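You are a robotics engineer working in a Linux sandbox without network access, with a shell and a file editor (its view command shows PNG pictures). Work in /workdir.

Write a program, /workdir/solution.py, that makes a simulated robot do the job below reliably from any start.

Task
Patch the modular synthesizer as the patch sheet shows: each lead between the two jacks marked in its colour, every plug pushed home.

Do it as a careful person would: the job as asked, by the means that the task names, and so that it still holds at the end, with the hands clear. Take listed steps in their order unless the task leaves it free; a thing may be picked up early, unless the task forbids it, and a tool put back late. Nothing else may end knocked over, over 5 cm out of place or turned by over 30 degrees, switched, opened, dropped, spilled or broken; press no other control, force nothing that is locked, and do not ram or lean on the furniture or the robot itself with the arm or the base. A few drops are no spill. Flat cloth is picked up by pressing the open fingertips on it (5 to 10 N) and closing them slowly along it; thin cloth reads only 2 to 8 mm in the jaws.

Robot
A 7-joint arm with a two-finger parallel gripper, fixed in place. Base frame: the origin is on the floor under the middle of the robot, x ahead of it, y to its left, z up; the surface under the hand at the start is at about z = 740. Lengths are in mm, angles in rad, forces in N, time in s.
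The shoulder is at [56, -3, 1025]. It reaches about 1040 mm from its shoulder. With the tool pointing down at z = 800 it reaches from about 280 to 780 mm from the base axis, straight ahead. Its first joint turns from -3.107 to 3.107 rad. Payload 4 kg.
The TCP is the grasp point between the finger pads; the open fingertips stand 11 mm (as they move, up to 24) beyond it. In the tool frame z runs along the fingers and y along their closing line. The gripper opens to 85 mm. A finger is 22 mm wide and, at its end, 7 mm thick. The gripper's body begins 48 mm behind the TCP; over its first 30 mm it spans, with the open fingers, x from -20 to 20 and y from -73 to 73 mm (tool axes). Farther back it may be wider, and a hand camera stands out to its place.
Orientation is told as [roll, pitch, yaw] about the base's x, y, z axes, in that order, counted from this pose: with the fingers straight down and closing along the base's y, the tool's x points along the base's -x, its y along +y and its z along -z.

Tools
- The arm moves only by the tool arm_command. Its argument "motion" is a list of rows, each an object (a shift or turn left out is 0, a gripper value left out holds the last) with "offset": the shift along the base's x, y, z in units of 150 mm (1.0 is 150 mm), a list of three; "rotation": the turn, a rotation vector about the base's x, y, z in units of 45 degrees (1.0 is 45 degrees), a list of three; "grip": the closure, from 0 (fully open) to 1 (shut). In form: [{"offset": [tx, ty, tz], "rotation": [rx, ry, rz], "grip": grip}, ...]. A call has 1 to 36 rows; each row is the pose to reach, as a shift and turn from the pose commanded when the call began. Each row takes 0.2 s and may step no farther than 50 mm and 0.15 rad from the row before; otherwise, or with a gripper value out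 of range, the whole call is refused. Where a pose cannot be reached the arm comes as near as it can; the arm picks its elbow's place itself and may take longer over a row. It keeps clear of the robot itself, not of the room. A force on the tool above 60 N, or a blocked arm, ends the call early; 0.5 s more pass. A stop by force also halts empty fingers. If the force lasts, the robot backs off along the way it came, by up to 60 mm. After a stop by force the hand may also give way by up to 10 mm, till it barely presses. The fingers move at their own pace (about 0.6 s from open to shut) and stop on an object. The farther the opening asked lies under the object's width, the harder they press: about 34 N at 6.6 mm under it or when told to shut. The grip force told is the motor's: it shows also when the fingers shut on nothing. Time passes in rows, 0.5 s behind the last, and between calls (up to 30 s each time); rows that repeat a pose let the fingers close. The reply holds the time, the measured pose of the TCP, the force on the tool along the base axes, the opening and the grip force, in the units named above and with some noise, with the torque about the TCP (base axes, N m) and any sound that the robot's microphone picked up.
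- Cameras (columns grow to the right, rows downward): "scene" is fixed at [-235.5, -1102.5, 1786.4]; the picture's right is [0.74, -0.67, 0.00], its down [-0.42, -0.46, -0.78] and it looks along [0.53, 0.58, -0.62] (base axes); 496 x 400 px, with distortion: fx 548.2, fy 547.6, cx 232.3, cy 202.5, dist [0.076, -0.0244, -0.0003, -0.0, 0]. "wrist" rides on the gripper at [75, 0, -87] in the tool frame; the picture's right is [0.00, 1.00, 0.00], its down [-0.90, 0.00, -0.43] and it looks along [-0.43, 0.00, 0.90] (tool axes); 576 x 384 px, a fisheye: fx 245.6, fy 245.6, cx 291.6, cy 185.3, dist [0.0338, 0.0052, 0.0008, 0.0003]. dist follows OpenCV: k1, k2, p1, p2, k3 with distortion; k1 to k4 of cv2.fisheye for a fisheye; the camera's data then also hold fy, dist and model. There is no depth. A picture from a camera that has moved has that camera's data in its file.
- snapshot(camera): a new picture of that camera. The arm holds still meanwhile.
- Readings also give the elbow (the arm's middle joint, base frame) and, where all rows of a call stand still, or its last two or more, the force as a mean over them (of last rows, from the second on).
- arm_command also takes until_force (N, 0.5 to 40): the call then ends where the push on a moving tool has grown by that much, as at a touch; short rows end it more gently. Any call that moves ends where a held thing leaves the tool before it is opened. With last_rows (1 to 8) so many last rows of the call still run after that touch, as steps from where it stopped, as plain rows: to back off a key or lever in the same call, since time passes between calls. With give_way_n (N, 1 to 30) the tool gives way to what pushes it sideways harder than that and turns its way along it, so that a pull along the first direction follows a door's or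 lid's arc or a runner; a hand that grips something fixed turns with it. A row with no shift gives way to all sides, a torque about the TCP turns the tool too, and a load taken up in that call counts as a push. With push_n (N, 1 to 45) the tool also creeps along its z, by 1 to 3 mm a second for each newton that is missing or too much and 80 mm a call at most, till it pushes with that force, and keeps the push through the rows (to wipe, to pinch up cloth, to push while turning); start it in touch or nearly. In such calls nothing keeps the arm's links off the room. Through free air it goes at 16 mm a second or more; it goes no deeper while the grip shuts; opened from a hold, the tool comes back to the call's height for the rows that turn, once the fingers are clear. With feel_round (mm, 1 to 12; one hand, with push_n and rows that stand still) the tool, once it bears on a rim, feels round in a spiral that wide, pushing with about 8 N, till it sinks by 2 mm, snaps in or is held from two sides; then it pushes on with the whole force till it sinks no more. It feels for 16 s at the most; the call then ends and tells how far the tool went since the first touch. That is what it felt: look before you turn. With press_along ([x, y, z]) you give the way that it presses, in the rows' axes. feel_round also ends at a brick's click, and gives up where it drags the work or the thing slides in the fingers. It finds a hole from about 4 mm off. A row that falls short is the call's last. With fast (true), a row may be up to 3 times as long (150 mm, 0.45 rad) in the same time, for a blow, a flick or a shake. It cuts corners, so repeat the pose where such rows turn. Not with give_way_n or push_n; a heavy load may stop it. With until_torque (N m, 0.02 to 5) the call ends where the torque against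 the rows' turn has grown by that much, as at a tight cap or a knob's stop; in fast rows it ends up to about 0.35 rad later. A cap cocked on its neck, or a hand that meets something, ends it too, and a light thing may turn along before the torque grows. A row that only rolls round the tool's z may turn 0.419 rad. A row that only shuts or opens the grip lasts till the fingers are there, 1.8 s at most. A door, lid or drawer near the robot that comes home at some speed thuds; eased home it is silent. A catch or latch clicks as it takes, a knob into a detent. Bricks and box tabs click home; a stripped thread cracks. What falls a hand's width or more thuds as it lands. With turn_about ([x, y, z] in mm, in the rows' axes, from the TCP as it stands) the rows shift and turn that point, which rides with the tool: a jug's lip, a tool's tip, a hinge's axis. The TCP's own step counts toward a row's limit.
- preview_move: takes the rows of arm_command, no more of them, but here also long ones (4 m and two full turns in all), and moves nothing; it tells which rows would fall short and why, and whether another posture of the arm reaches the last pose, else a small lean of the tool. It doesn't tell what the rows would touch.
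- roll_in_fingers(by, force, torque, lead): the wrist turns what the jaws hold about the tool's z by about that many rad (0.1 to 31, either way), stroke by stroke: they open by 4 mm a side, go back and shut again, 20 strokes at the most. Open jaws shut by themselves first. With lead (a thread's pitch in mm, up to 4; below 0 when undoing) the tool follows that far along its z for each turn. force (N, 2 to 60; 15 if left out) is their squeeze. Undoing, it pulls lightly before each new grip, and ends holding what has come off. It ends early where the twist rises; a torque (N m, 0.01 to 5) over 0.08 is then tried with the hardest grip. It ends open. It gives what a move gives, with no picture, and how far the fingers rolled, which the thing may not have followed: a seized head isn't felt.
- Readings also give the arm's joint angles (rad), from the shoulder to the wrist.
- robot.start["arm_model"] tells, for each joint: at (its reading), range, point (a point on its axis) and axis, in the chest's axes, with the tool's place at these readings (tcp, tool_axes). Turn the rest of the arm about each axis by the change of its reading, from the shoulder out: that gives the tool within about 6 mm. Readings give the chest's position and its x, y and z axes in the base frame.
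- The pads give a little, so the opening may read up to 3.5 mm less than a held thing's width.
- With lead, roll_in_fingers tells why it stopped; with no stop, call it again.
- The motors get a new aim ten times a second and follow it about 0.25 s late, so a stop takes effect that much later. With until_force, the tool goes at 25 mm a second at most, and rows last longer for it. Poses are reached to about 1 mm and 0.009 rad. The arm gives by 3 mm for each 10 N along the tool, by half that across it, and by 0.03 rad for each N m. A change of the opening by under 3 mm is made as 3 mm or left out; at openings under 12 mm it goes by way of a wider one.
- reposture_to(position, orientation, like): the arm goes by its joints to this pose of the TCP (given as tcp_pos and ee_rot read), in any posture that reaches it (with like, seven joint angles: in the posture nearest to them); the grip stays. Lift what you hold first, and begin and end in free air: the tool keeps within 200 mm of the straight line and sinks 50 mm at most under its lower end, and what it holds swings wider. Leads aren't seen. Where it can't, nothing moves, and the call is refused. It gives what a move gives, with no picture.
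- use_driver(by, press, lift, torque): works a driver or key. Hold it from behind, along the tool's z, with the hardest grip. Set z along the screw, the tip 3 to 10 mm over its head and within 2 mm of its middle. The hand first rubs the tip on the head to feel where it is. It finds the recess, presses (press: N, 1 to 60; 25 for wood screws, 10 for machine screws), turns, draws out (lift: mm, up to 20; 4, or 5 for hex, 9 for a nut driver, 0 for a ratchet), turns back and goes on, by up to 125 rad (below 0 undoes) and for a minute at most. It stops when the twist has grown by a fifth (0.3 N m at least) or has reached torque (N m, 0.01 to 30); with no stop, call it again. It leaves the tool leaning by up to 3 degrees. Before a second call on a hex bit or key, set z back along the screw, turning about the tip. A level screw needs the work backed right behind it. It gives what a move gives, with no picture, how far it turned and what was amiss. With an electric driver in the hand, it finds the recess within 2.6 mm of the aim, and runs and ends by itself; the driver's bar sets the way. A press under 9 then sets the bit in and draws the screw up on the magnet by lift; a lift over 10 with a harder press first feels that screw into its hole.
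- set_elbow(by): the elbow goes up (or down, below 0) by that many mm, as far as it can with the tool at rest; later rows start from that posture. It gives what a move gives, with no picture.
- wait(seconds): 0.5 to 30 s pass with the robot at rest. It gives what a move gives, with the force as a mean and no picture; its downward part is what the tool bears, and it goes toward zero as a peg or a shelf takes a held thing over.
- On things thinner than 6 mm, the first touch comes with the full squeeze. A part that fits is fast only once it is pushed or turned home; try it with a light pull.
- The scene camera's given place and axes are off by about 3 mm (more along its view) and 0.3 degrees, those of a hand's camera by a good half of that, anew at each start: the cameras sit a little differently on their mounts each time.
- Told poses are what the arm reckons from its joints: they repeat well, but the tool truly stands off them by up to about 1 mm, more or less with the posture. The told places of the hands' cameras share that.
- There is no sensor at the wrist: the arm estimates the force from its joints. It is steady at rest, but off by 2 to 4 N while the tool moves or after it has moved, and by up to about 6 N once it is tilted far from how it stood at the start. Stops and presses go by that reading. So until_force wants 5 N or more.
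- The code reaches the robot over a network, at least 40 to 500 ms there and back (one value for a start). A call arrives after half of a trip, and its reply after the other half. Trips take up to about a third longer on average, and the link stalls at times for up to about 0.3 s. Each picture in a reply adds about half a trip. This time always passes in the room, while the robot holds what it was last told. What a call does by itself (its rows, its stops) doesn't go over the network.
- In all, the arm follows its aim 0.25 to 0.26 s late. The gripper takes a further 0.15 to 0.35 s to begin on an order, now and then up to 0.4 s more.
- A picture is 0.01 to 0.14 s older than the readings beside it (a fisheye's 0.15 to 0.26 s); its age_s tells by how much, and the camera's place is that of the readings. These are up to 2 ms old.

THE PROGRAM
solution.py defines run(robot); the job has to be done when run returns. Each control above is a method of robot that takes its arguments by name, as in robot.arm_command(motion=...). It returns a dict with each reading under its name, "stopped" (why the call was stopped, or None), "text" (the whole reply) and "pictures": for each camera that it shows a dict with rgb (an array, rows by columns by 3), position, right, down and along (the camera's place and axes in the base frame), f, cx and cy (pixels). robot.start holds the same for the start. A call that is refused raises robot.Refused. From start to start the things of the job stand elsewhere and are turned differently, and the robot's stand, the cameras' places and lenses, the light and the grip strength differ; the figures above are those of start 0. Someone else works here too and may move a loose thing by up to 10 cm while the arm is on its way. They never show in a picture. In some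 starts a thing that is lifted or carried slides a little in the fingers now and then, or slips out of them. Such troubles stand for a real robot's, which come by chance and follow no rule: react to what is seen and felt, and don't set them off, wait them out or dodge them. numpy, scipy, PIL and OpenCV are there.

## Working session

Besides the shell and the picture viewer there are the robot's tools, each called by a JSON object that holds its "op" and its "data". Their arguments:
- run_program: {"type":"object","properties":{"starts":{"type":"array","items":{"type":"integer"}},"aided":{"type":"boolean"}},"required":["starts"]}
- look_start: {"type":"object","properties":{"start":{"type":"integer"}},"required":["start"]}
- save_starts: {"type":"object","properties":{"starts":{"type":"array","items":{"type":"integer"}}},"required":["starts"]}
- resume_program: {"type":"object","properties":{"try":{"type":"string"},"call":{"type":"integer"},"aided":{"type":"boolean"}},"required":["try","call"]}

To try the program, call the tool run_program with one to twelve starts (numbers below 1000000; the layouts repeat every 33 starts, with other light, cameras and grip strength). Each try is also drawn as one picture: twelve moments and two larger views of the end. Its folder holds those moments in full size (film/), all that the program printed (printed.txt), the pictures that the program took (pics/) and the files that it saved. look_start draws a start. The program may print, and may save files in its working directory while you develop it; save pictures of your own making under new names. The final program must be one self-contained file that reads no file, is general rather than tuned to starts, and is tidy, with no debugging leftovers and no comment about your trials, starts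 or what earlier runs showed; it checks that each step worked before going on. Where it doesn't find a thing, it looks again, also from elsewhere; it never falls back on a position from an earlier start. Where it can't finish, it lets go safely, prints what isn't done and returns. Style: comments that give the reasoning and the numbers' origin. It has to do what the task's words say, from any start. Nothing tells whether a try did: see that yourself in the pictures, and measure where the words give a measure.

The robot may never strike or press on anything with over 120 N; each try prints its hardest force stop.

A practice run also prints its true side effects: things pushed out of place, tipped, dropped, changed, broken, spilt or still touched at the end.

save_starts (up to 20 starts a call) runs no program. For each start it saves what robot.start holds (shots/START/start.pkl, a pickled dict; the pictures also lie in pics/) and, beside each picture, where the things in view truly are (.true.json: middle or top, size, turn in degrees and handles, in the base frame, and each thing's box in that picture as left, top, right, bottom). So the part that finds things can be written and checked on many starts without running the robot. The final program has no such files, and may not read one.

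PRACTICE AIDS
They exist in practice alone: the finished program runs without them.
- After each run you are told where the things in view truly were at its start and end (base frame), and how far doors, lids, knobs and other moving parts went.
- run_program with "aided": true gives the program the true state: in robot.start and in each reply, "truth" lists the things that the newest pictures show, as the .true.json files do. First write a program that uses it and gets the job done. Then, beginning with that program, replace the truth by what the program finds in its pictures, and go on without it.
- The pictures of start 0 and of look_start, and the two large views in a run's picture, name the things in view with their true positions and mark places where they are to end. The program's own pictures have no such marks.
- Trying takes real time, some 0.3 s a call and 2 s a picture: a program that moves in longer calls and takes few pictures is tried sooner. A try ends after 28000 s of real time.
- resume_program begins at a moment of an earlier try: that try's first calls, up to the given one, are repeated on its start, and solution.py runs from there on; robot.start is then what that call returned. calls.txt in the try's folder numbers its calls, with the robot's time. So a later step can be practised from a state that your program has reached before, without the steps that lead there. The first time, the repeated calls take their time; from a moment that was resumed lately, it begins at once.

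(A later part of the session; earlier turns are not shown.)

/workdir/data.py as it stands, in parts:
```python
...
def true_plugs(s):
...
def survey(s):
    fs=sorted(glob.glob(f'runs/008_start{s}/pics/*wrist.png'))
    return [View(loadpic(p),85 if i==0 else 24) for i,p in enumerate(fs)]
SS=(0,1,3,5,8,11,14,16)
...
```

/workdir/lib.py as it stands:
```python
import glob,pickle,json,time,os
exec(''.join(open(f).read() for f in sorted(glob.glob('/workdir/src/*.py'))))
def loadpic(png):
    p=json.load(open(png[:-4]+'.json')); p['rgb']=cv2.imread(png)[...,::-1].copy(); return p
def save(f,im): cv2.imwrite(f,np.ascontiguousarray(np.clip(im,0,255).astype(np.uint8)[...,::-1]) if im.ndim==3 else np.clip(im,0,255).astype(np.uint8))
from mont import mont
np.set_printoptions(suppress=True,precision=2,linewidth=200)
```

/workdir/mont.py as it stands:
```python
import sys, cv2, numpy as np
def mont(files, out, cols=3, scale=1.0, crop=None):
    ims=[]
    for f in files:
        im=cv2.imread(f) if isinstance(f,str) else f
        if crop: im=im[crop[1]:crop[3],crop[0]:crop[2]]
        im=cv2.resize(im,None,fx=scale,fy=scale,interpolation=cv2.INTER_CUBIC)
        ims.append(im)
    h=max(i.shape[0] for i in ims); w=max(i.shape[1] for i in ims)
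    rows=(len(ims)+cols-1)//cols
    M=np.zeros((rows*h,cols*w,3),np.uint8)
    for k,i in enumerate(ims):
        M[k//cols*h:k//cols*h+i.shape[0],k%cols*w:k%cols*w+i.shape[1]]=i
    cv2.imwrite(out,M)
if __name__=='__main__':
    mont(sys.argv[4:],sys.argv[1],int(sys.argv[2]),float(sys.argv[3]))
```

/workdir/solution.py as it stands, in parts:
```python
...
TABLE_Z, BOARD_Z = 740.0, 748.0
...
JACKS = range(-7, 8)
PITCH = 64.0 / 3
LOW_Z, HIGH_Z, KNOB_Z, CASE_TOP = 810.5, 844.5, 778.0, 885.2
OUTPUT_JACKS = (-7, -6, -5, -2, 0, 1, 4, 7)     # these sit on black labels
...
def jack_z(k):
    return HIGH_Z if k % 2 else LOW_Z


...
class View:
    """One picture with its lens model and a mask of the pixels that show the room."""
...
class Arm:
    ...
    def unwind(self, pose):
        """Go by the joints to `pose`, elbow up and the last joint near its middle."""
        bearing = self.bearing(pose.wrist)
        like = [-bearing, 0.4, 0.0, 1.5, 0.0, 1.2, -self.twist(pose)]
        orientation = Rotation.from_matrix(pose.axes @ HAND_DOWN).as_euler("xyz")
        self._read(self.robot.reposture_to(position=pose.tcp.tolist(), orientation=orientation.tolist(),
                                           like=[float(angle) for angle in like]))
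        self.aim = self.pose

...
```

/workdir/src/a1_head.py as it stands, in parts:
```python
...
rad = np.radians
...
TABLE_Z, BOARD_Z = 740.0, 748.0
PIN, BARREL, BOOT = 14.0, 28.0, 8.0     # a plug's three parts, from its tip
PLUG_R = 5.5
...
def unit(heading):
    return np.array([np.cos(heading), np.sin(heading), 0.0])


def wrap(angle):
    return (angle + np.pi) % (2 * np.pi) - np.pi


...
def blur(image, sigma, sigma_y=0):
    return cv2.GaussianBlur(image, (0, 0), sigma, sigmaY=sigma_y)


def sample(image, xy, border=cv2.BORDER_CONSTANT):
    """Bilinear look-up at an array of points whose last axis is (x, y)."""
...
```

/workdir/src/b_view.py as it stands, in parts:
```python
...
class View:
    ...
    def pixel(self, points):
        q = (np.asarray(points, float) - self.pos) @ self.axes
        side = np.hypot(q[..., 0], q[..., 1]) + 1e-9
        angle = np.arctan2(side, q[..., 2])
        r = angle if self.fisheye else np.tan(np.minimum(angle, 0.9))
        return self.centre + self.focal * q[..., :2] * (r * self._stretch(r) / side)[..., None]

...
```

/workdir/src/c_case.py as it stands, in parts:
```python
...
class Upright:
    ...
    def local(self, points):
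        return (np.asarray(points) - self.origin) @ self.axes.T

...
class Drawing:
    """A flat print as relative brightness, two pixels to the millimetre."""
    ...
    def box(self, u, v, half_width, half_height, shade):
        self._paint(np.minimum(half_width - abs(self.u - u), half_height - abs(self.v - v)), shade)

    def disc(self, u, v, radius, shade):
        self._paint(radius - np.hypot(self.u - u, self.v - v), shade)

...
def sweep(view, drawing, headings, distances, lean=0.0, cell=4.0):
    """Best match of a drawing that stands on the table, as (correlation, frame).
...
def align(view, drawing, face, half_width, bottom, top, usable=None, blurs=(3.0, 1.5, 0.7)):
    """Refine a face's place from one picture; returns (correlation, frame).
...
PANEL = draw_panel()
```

```bash
cd /workdir; sed -i 's/like = \[-bearing, 0.4, 0.0, 1.5, 0.0, 1.2, -self.twist(pose)\]/like = [bearing, 0.3, 0.0, 1.7, 0.0, 1.1, self.twist(pose)]/' src/e_arm.py
cat > src/d1_leads.py <<'E'
# ---- Finding plugs and cables -------------------------------------------------
# Tints are (log R/G, log B/G), measured on the things themselves in the shade.
TINTS = {"red": (1.0, -0.16), "pink": (0.54, 0.03), "yellow": (0.23, -0.95), "blue": (-0.31, 0.40),
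         "orange": (0.62, -0.60), "purple": (0.37, 0.46), "green": (-0.46, -0.44)}
GREY, WOOD = np.array([0.0, -0.03]), np.array([0.25, -0.34])


def tint(rgb):
    level = np.log(rgb + 10)
    return level[..., ::2] - level[..., 1:2]


def plug_shape(along, across, soft=1.0):
    """Coloured area of a plug, 0 to 1; `along` counts from the barrel's middle to the pin."""
    def step(inside):
        return 0.5 + 0.5 * np.tanh(inside / soft)

    barrel = step(PLUG_R - abs(across)) * step(BARREL / 2 - abs(along))
    tail = step(np.interp(along, [-26, -14], [2, 4]) - abs(across)) * step(-along)
    return np.maximum(barrel, tail)


class Plug:
    """A lying plug: the middle of its barrel, and the heading of its pin."""

    def __init__(self, middle, heading, match=1.0):
        self.middle, self.heading, self.match = np.array(middle, float), heading, match

    def point(self, along, across=0.0):
        along, across = np.broadcast_arrays(along, across)
        return (self.middle + along[..., None] * unit(self.heading)
                + across[..., None] * unit(self.heading + np.pi / 2))


class Ground:
    """A hand-camera picture laid flat on the boards' level, a pixel to the millimetre."""

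    def __init__(self, view, centre, half, solids=()):
        self.view, self.corner = view, np.asarray(centre)[:2] - half
        self.level = BOARD_Z + PLUG_R
        x, y = np.meshgrid(*2 * [np.arange(2.0 * half)])
        self.points = np.dstack([x + self.corner[0], y + self.corner[1], np.full_like(x, self.level)])
        pixels = view.pixel(self.points)
        seen = sample(view.clear, pixels)
        for corners in solids:      # leave out what tall things hide
            sight = corners - view.pos
            scale = (self.level - view.pos[2]) / np.minimum(sight[:, 2], -15)
            shadow = self.index(view.pos + sight * scale[:, None])
            cv2.fillConvexPoly(seen, cv2.convexHull(shadow.round().astype(np.int32)), 0)
        self.seen = seen > 0
        self.rgb = sample(blur(view.rgb, 0.7), pixels)
        tints = tint(self.rgb)

        # Leads are thin, so a wide median gives the surface under them.
        weight = self.seen.astype(np.float32)[..., None]
        filled = (blur(tints * weight, 6) + 1e-4 * GREY) / (blur(weight, 6)[..., None] + 1e-4)
        filled = np.where(self.seen[..., None], tints, filled)
        surface = np.dstack([cv2.medianBlur(np.clip(128 + 100 * filled[..., i], 0, 255).astype(np.uint8), 31)
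                             for i in (0, 1)]).astype(np.float32) / 100 - 1.28
        self.wood = (surface - (GREY + WOOD) / 2) @ (WOOD - GREY) > 0

        # Each pixel is that surface, blended by some share with one other thing.
        excess, shares, misfits = tints - surface, [], []
        for target, most in [(t, 1.6) for t in TINTS.values()] + [(GREY, 1.15), (WOOD, 1.15)]:
            way = np.float32(target) - surface
            share = np.clip((excess * way).sum(2) / ((way * way).sum(2) + 1e-6), 0, most)
            shares.append(np.minimum(share, 1.2))
            misfits.append(np.linalg.norm(excess - share[..., None] * way, axis=2))
        best = np.min(misfits, 0)
        self.share = {colour: (share * np.exp(-((misfit - best) / 0.05) ** 2) * self.seen).astype(np.float32)
                      for colour, share, misfit in zip(TINTS, shares, misfits)}

    def index(self, points):
        return np.asarray(points)[..., :2] - self.corner

    def at(self, layer, points):
        return sample(layer.astype(np.float32), self.index(points))

    def plugs(self, colour):
        """Plug-shaped patches of this colour, the best match first."""
        share = self.share[colour]
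        blobs = blur(share, 3.5) - blur(share, 9)
        rows, cols = np.nonzero((blobs == cv2.dilate(blobs, np.ones((17, 17)))) & (blobs > 0.05))
        strongest = np.argsort(-blobs[rows, cols])[:10]
        found = []
        for plug in sorted((self._fit(share, self.points[rows[i], cols[i]]) for i in strongest),
                           key=lambda plug: -plug.match):
            if plug.match > 0.0 and all(np.linalg.norm(plug.middle - p.middle) > 10 for p in found):
                found.append(plug)
        return found

    def _fit(self, share, near):
        along, across = np.meshgrid(np.arange(-28.0, 25), np.arange(-10.0, 11))
        shape = plug_shape(along, across, 1.4).astype(np.float32)
        wider = np.meshgrid(np.arange(-40.0, 37), np.arange(-13.0, 14))
        best = (-1.0, None)
        for heading in rad(np.arange(0, 360, 10)):
            patch = sample(share, self.index(Plug(near, heading).point(*wider)))
            _, score, _, (col, row) = cv2.minMaxLoc(cv2.matchTemplate(patch, shape, cv2.TM_CCOEFF_NORMED))
            if score > best[0]:
                best = (score, Plug(Plug(near, heading).point(col - 12.0, row - 3.0), heading))
        plug = best[1]
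        seen = sample(share, self.index(plug.point(along, across)))

        def model(p):
            turned = (along - p[0] + p[2] * across, across - p[1] - p[2] * along)
            return p[3] * plug_shape(*turned, 1.4) + p[4]

        p = least_squares(lambda p: (model(p) - seen).ravel(), [0, 0, 0, seen.max(), 0], max_nfev=10).x
        plug = Plug(plug.point(p[0], p[1]), wrap(plug.heading + p[2]),
                    np.corrcoef(model(p).ravel(), seen.ravel())[0, 1])
        plug.depth = p[3]
        return plug


E
cat > t2.py <<'E'
from data import *
def case_corners(f): return np.array([f.point(u,d,z) for u in (-175,175) for d in (18,-155) for z in (740,888)])
BGR={'red':(0,0,255),'pink':(200,150,255),'yellow':(0,220,220),'orange':(0,128,255),'green':(0,200,0),'blue':(255,80,0),'purple':(200,0,160)}
def paint(g):
    im=np.zeros(g.rgb.shape,np.float32)+40*g.wood[...,None]*g.seen[...,None]
    for c in BGR: im+=g.share[c][...,None]*np.array(BGR[c])*1.3
    return im.clip(0,255).astype(np.uint8)
if __name__=='__main__':
  L=[]
  for s in SS:
    P,f=true_plugs(s); V=survey(s)
    for i,cols in ((2,('red','yellow','pink')),(3,('red','yellow','pink')),(4,('green','blue','purple','orange')),(5,('green','blue','purple','orange'))):
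        if i>=len(V): continue
        v=V[i]; t=time.time(); g=Ground(v,P[cols[1]][0][0]-50*f.inward,200,[case_corners(f)]); t1=time.time()-t
        if s in (3,8,16): L.append(paint(g))
        out=[]
        for c in cols:
            fs=g.plugs(c); good=[];bad=[0]
            for p in fs:
                e=[(p.middle-(q-3*unit(h)))@np.array([unit(h),unit(h+np.pi/2)]).T for q,h in P[c]]; k=np.argmin([np.linalg.norm(x) for x in e])
                if np.linalg.norm(e[k])<8: good.append(f"{p.match:.2f}/{p.depth:.1f}({e[k][0]:.0f},{e[k][1]:.0f},{np.degrees(wrap(p.heading-P[c][k][1])):.0f})")
                elif f.local(p.middle)[1]>f.local(P[c][0][0])[1]-45: bad.append(p.match)
            out.append(f"{c[:2]} {' '.join(good)} x{max(bad):.2f}")
        if s in (0,3,8,16): print(s,i,' | '.join(out))
  print(t1,time.time()-t)
  mont(L,'v/s.png',4,1.1)
E
python3 t2.py
```

```text
0 2 re 0.99/0.9(3,1,1) 0.99/0.9(2,1,1) x0.78 | ye 0.98/1.0(2,1,1) 0.97/1.0(2,1,1) x0.80 | pi 0.99/1.0(2,-3,1) 0.98/1.0(2,-3,0) x0.80
0 3 re 1.00/1.1(1,-1,-0) 0.99/1.1(1,-1,-0) x0.00 | ye 0.99/1.3(0,0,0) 0.67/0.7(6,-0,-170) x0.86 | pi 0.98/1.2(-0,-4,0) x0.65
0 4 gr 0.99/0.9(2,-2,-0) 0.98/0.9(2,-2,-0) x0.74 | bl 0.99/0.8(3,-0,0) 0.99/0.9(2,-1,0) x0.79 | pu 0.99/0.8(3,-1,0) 0.98/0.8(3,-1,-0) x0.79 | or 0.93/0.8(2,0,2) 0.91/0.8(2,1,3) x0.81
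0 5 gr 0.99/1.2(0,-2,0) x0.64 | bl 0.99/1.1(1,-1,0) 0.76/0.7(5,-2,-177) x0.72 | pu 0.99/1.0(1,-1,0) 0.98/1.0(1,-2,-0) x0.67 | or 0.97/1.1(1,-1,1) 0.95/1.2(1,-1,2) x0.78
3 2 re 0.99/0.9(1,3,-0) 0.99/0.9(1,3,0) x0.76 | ye 0.97/0.7(0,2,0) 0.97/0.7(0,2,0) x0.80 | pi 0.90/0.8(0,-3,-0) 0.84/0.7(-1,-2,0) x0.80
3 3 re 0.99/1.2(1,3,0) 0.99/1.2(1,3,-0) x0.74 | ye 0.99/1.2(1,2,-0) x0.85 | pi 0.99/1.3(1,-3,-1) 0.69/0.7(7,-2,176) x0.00
3 4 gr 0.99/0.8(2,1,0) 0.98/0.8(2,1,-0) x0.74 | bl 0.99/0.8(2,3,-0) 0.98/0.8(1,3,-1) x0.74 | pu 0.99/0.8(1,3,-1) 0.99/0.8(2,3,-1) x0.83 | or 0.85/0.6(-0,6,3) 0.83/0.5(0,6,4) x0.80
3 5 gr 0.99/1.0(2,-0,-0) 0.67/0.6(7,-0,172) x0.00 | bl 0.99/1.0(2,2,-0) x0.70 | pu 0.99/1.0(1,2,-0) 0.99/1.0(1,3,-1) x0.72 | or 0.96/1.1(1,5,2) 0.96/1.1(1,4,1) x0.80
8 2 re 0.98/0.8(5,-1,0) 0.98/0.9(4,-0,1) x0.78 | ye 0.94/0.7(3,1,1) 0.86/0.7(4,0,1) x0.82 | pi 0.69/0.5(0,-3,0) 0.69/0.6(-0,-4,2) x0.80
8 3 re 0.99/1.1(1,-2,0) 0.98/1.1(1,-3,-0) x0.68 | ye 0.99/1.2(1,-0,-0) 0.70/0.7(5,-2,-168) x0.85 | pi 0.98/1.3(1,-3,-0) x0.66
8 4 gr 0.99/0.8(3,-2,0) 0.98/0.8(3,-3,0) x0.82 | bl 0.97/0.8(3,-1,0) 0.97/0.8(3,-1,0) x0.70 | pu 0.97/0.9(3,-2,0) 0.97/0.8(3,-3,-0) x0.77 | or 0.86/0.6(4,0,4) 0.84/0.5(4,0,4) x0.81
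8 5 gr 0.99/1.2(1,-1,-0) 0.65/0.6(3,-2,-7) x0.79 | bl 0.99/1.1(0,-1,0) 0.72/0.6(5,-2,-176) x0.77 | pu 0.99/1.1(0,-2,0) 0.98/1.1(1,-4,0) x0.66 | or 0.96/1.1(1,-3,4) 0.91/0.9(1,-3,4) x0.80
16 2 re 0.99/0.7(-1,-0,-0) 0.98/0.8(-2,-0,0) x0.80 | ye 0.94/0.6(-2,-0,1) 0.92/0.5(-2,0,1) x0.86 | pi 0.92/0.7(-3,-5,-0) 0.79/0.6(-4,-4,1) x0.80
16 3 re 0.99/1.0(-2,0,0) 0.99/1.1(-2,-0,0) x0.00 | ye 0.99/1.1(-2,0,0) 0.60/0.5(6,-0,-165) x0.82 | pi 0.99/1.2(-2,-4,-1) x0.58
16 4 gr 0.99/0.8(-2,-2,0) 0.98/0.9(-1,-2,-0) x0.78 | bl 0.99/0.9(-1,-0,0) 0.99/0.8(-1,0,-0) x0.78 | pu 0.98/0.8(-1,-0,-0) 0.98/0.9(-2,-0,-0) x0.79 | or 0.86/0.5(-2,3,5) 0.84/0.4(-2,3,6) x0.82
16 5 gr 0.99/1.2(-2,-2,-1) 0.58/0.5(1,-1,-12) x0.00 | bl 0.99/1.1(-2,0,-0) 0.66/0.6(6,0,-173) x0.68 | pu 0.99/1.1(-2,-0,0) 0.99/1.1(-3,-1,-0) x0.83 | or 0.95/1.0(-2,2,3) 0.93/0.9(-3,2,3) x0.81
0.12811946868896484 0.7904577255249023
```

View /workdir/v/s.png

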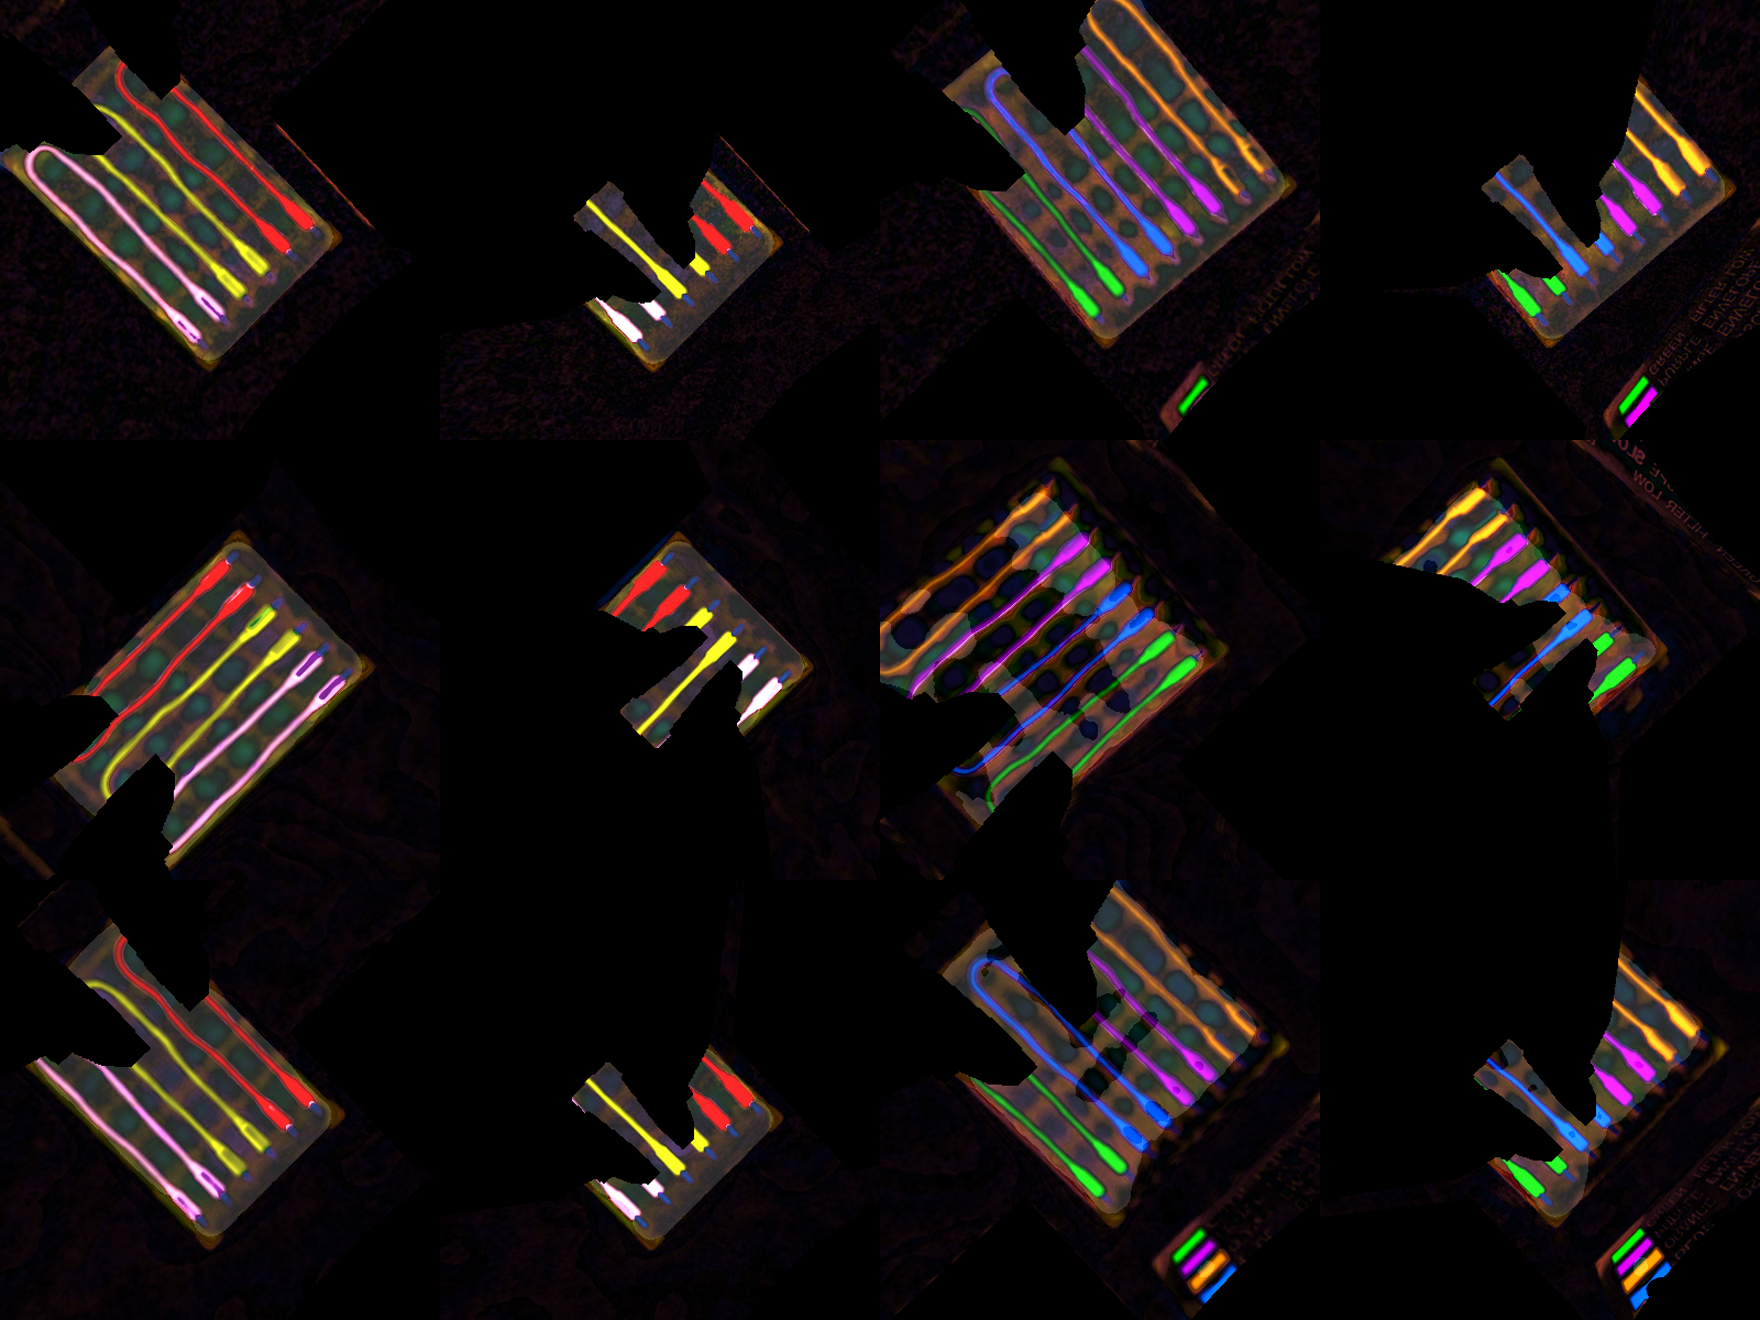

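```bash
cd /workdir; ls runs/005_start26/pics/*wrist.png runs/007_start26/pics/*wrist.png | xargs -n1 basename | tr '\n' ' '; python3 mont.py v/s.png 4 0.8 $(ls runs/005_start26/pics/*wrist.png | tail -8) $(ls runs/007_start26/pics/*wrist.png | tail -4)
```

```text
000_wrist.png 004_wrist.png 011_wrist.png 014_wrist.png 017_wrist.png 021_wrist.png 024_wrist.png 040_wrist.png 043_wrist.png 000_wrist.png 010_wrist.png 041_wrist.png 
```

View /workdir/v/s.png

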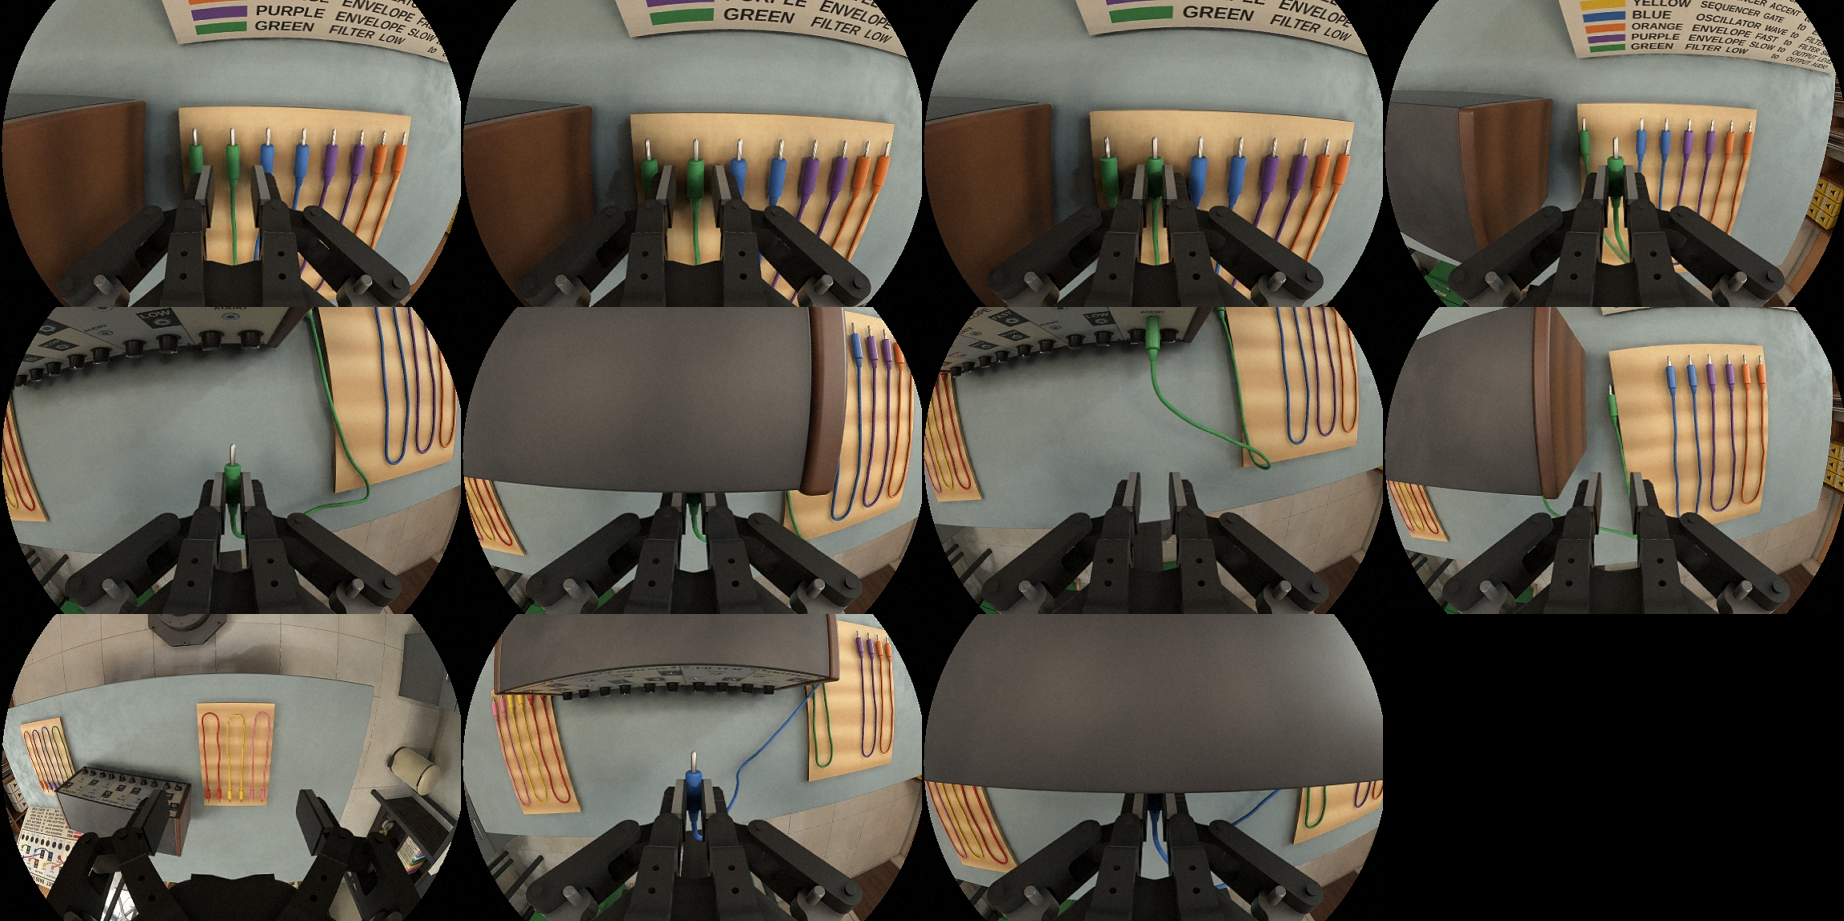

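```bash
cd /workdir; grep -n "feel_round" -B6 -A6 runs/007_start26/solution.py | tail -30; cat > src/c2_sheet.py <<'E'
# ---- The patch sheet --------------------------------------------------------------
# A 427 x 305 mm card that leans back by 30 degrees and shows the panel at 1.25 : 1.
SHEET_HALF, SHEET_TOP, SHEET_LEAN, SHEET_SCALE = 213.5, 1045.0, rad(30), 1.25


def on_sheet(u, z):
    """Where the sheet draws this point of the panel."""
    return SHEET_SCALE * u, 926.3 + SHEET_SCALE * (z - LOW_Z)


def draw_sheet():
    """The sheet's print without its colours."""
    sheet = Drawing(SHEET_HALF, TABLE_Z, SHEET_TOP, 0.9)
    sheet.box(-59, 1029, 137, 6.5, 0.62)
    sheet.box(0, 934, 201, 81.5, 0.35)
    for module in range(-2, 3):
        sheet.box(80 * module, 934, 39.5, 79.5, 0.9 if module % 2 else 1.0)
        sheet.box(80 * module, 1001.6, 27, 4, 0.68)
        for side in (-15, 15):
            sheet.disc(*on_sheet(64 * module + side, KNOB_Z), 12, 0.25)
    for k in JACKS:
        u, v = on_sheet(k * PITCH, jack_z(k))
        if k in OUTPUT_JACKS:
            sheet.box(u, v + 5.2, 13.2, 16.5, 0.3)
        sheet.disc(u, v, 8.3, 0.55)
    for line in range(7):
        for u, half_width in ((-176.5, 19), (-128, 23), (-38, 51), (44, 6), (124, 55)):
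            sheet.box(u, 840.5 - 14.5 * line, half_width, 4.5, 0.55)
    return sheet


SHEET = draw_sheet()


E
mv src/c_case.py src/c1_case.py
python3 - <<'E'
from data import *
out=[]
for s in range(33):
    P,f=true_plugs(s); v=View(loadpic(f'shots/{s}/pics/000_scene.png')); t=time.time()
    sc,g=sweep(v,SHEET,f.heading+rad(np.arange(-30,31,3)),np.arange(330,1000,6),SHEET_LEAN)
    s2,g=align(v,SHEET,g,210,745,1040,blurs=(1.5,.7))
    q=f.local([*g.xy,740]); out.append(f"{s}:{sc:.2f} {s2:.2f} ({q[0]:.0f},{q[1]:.0f},{np.degrees(g.heading-f.heading):.0f})")
print('  '.join(out),time.time()-t)
for s in SS:
    P,f=true_plugs(s); V=survey(s)
    if len(V)<7: continue
    v=V[6]; sc,g=sweep(v,SHEET,f.heading+rad(np.arange(-30,31,3)),np.arange(330,1000,6),SHEET_LEAN)
    s2,g=align(v,SHEET,g,210,745,1040); q=f.local([*g.xy,740]); print(f"{s}:{sc:.2f} {s2:.2f} ({q[0]:.0f},{q[1]:.0f},{np.degrees(g.heading-f.heading):.0f})",align.state[3].round(1))
L=[]
for s in (0,5,16):
    P,f=true_plugs(s); V=survey(s)
    _,f=align(V[1],PANEL,f,165,792,886)
    for i in (2,4):
        v=V[i]; k=2; im=cv2.resize(v.rgb[...,::-1].astype(np.uint8),None,fx=k,fy=k,interpolation=cv2.INTER_CUBIC)
        for u in (-171,171):
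            for d in range(0,-151,-10):
                for z in (740,885): cv2.circle(im,tuple((v.pixel(f.point(u,d,z))*k+.5).round().astype(int)),2,(0,255,0),-1)
        L.append(im[:400,650:1150] if i==2 else im[:400,0:500])
mont(L,'v/s.png',3)
E
```

```text
57-        print('offset',y,z)
58-        a.go(P(-3,y,z),R,hold=2); rep_('pre')
59-        a.go(P(18,y,z),R,step=2,hold=2,until_force=19); rep_('in')
60-        a.go(P(-4,y,z),R,step=8); 
61-    a.snap()
62-    a.go(P(-3,2.5,-2),R); rep_()
63:    a.go(a.cp,push_n=18,feel_round=4,press_along=list(map(float,n))); rep_()
64-    a.go(a.cp); rep_()
65-    a.go(a.cp,grip=1-20/85); rep_()
66-    a.go(a.cp-R[:,2]*40,R,step=20)
67-    a.go(a.cp-n*110,R,step=40,hold=1); a.snap()
68-    a.go(a.cp+up*60,R)
69-    a.go([620,-230,920],R,hold=1); a.snap()
0:0.56 0.90 (403,-95,-1)  1:0.59 0.58 (428,-207,-1)  2:0.68 0.88 (394,-161,3)  3:0.77 0.90 (405,-149,-8)  4:0.61 0.83 (391,-180,-3)  5:0.78 0.89 (401,-74,-6)  6:0.68 0.75 (404,-135,-6)  7:0.49 0.41 (401,-158,-10)  8:0.59 0.61 (373,-171,-5)  9:0.68 0.73 (429,-107,-5)  10:0.64 0.74 (437,-133,-6)  11:0.78 0.84 (344,-254,9)  12:0.57 0.69 (399,-176,-6)  13:0.53 0.66 (436,-186,6)  14:0.33 0.19 (257,-150,-3)  15:0.71 0.86 (426,-201,1)  16:0.62 0.85 (448,-119,-2)  17:0.57 0.55 (410,-159,-2)  18:0.42 0.31 (280,-115,2)  19:0.79 0.89 (364,-182,-7)  20:0.70 0.85 (341,-203,-0)  21:0.71 0.78 (386,-243,8)  22:0.79 0.82 (410,-176,0)  23:0.64 0.69 (431,-135,1)  24:0.70 0.75 (393,-158,-2)  25:0.69 0.83 (410,-170,-2)  26:0.43 0.69 (416,-235,12)  27:0.71 0.73 (431,-180,3)  28:0.64 0.86 (436,-175,4)  29:0.69 0.72 (431,-124,1)  30:0.25 0.21 (432,-117,-1)  31:0.47 0.54 (250,-164,6)  32:0.55 0.57 (232,-224,2) 5.814234256744385
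0:0.45 0.49 (260,-78,-0) -1.7
1:0.79 0.89 (411,-204,-1) -1.0
3:0.82 0.88 (407,-132,-8) 1.1
5:0.69 0.89 (409,-53,-6) -3.3
8:0.75 0.87 (362,-167,-6) -4.6
11:0.74 0.88 (363,-249,10) 1.4
16:0.59 0.89 (436,-104,-2) 1.4
```

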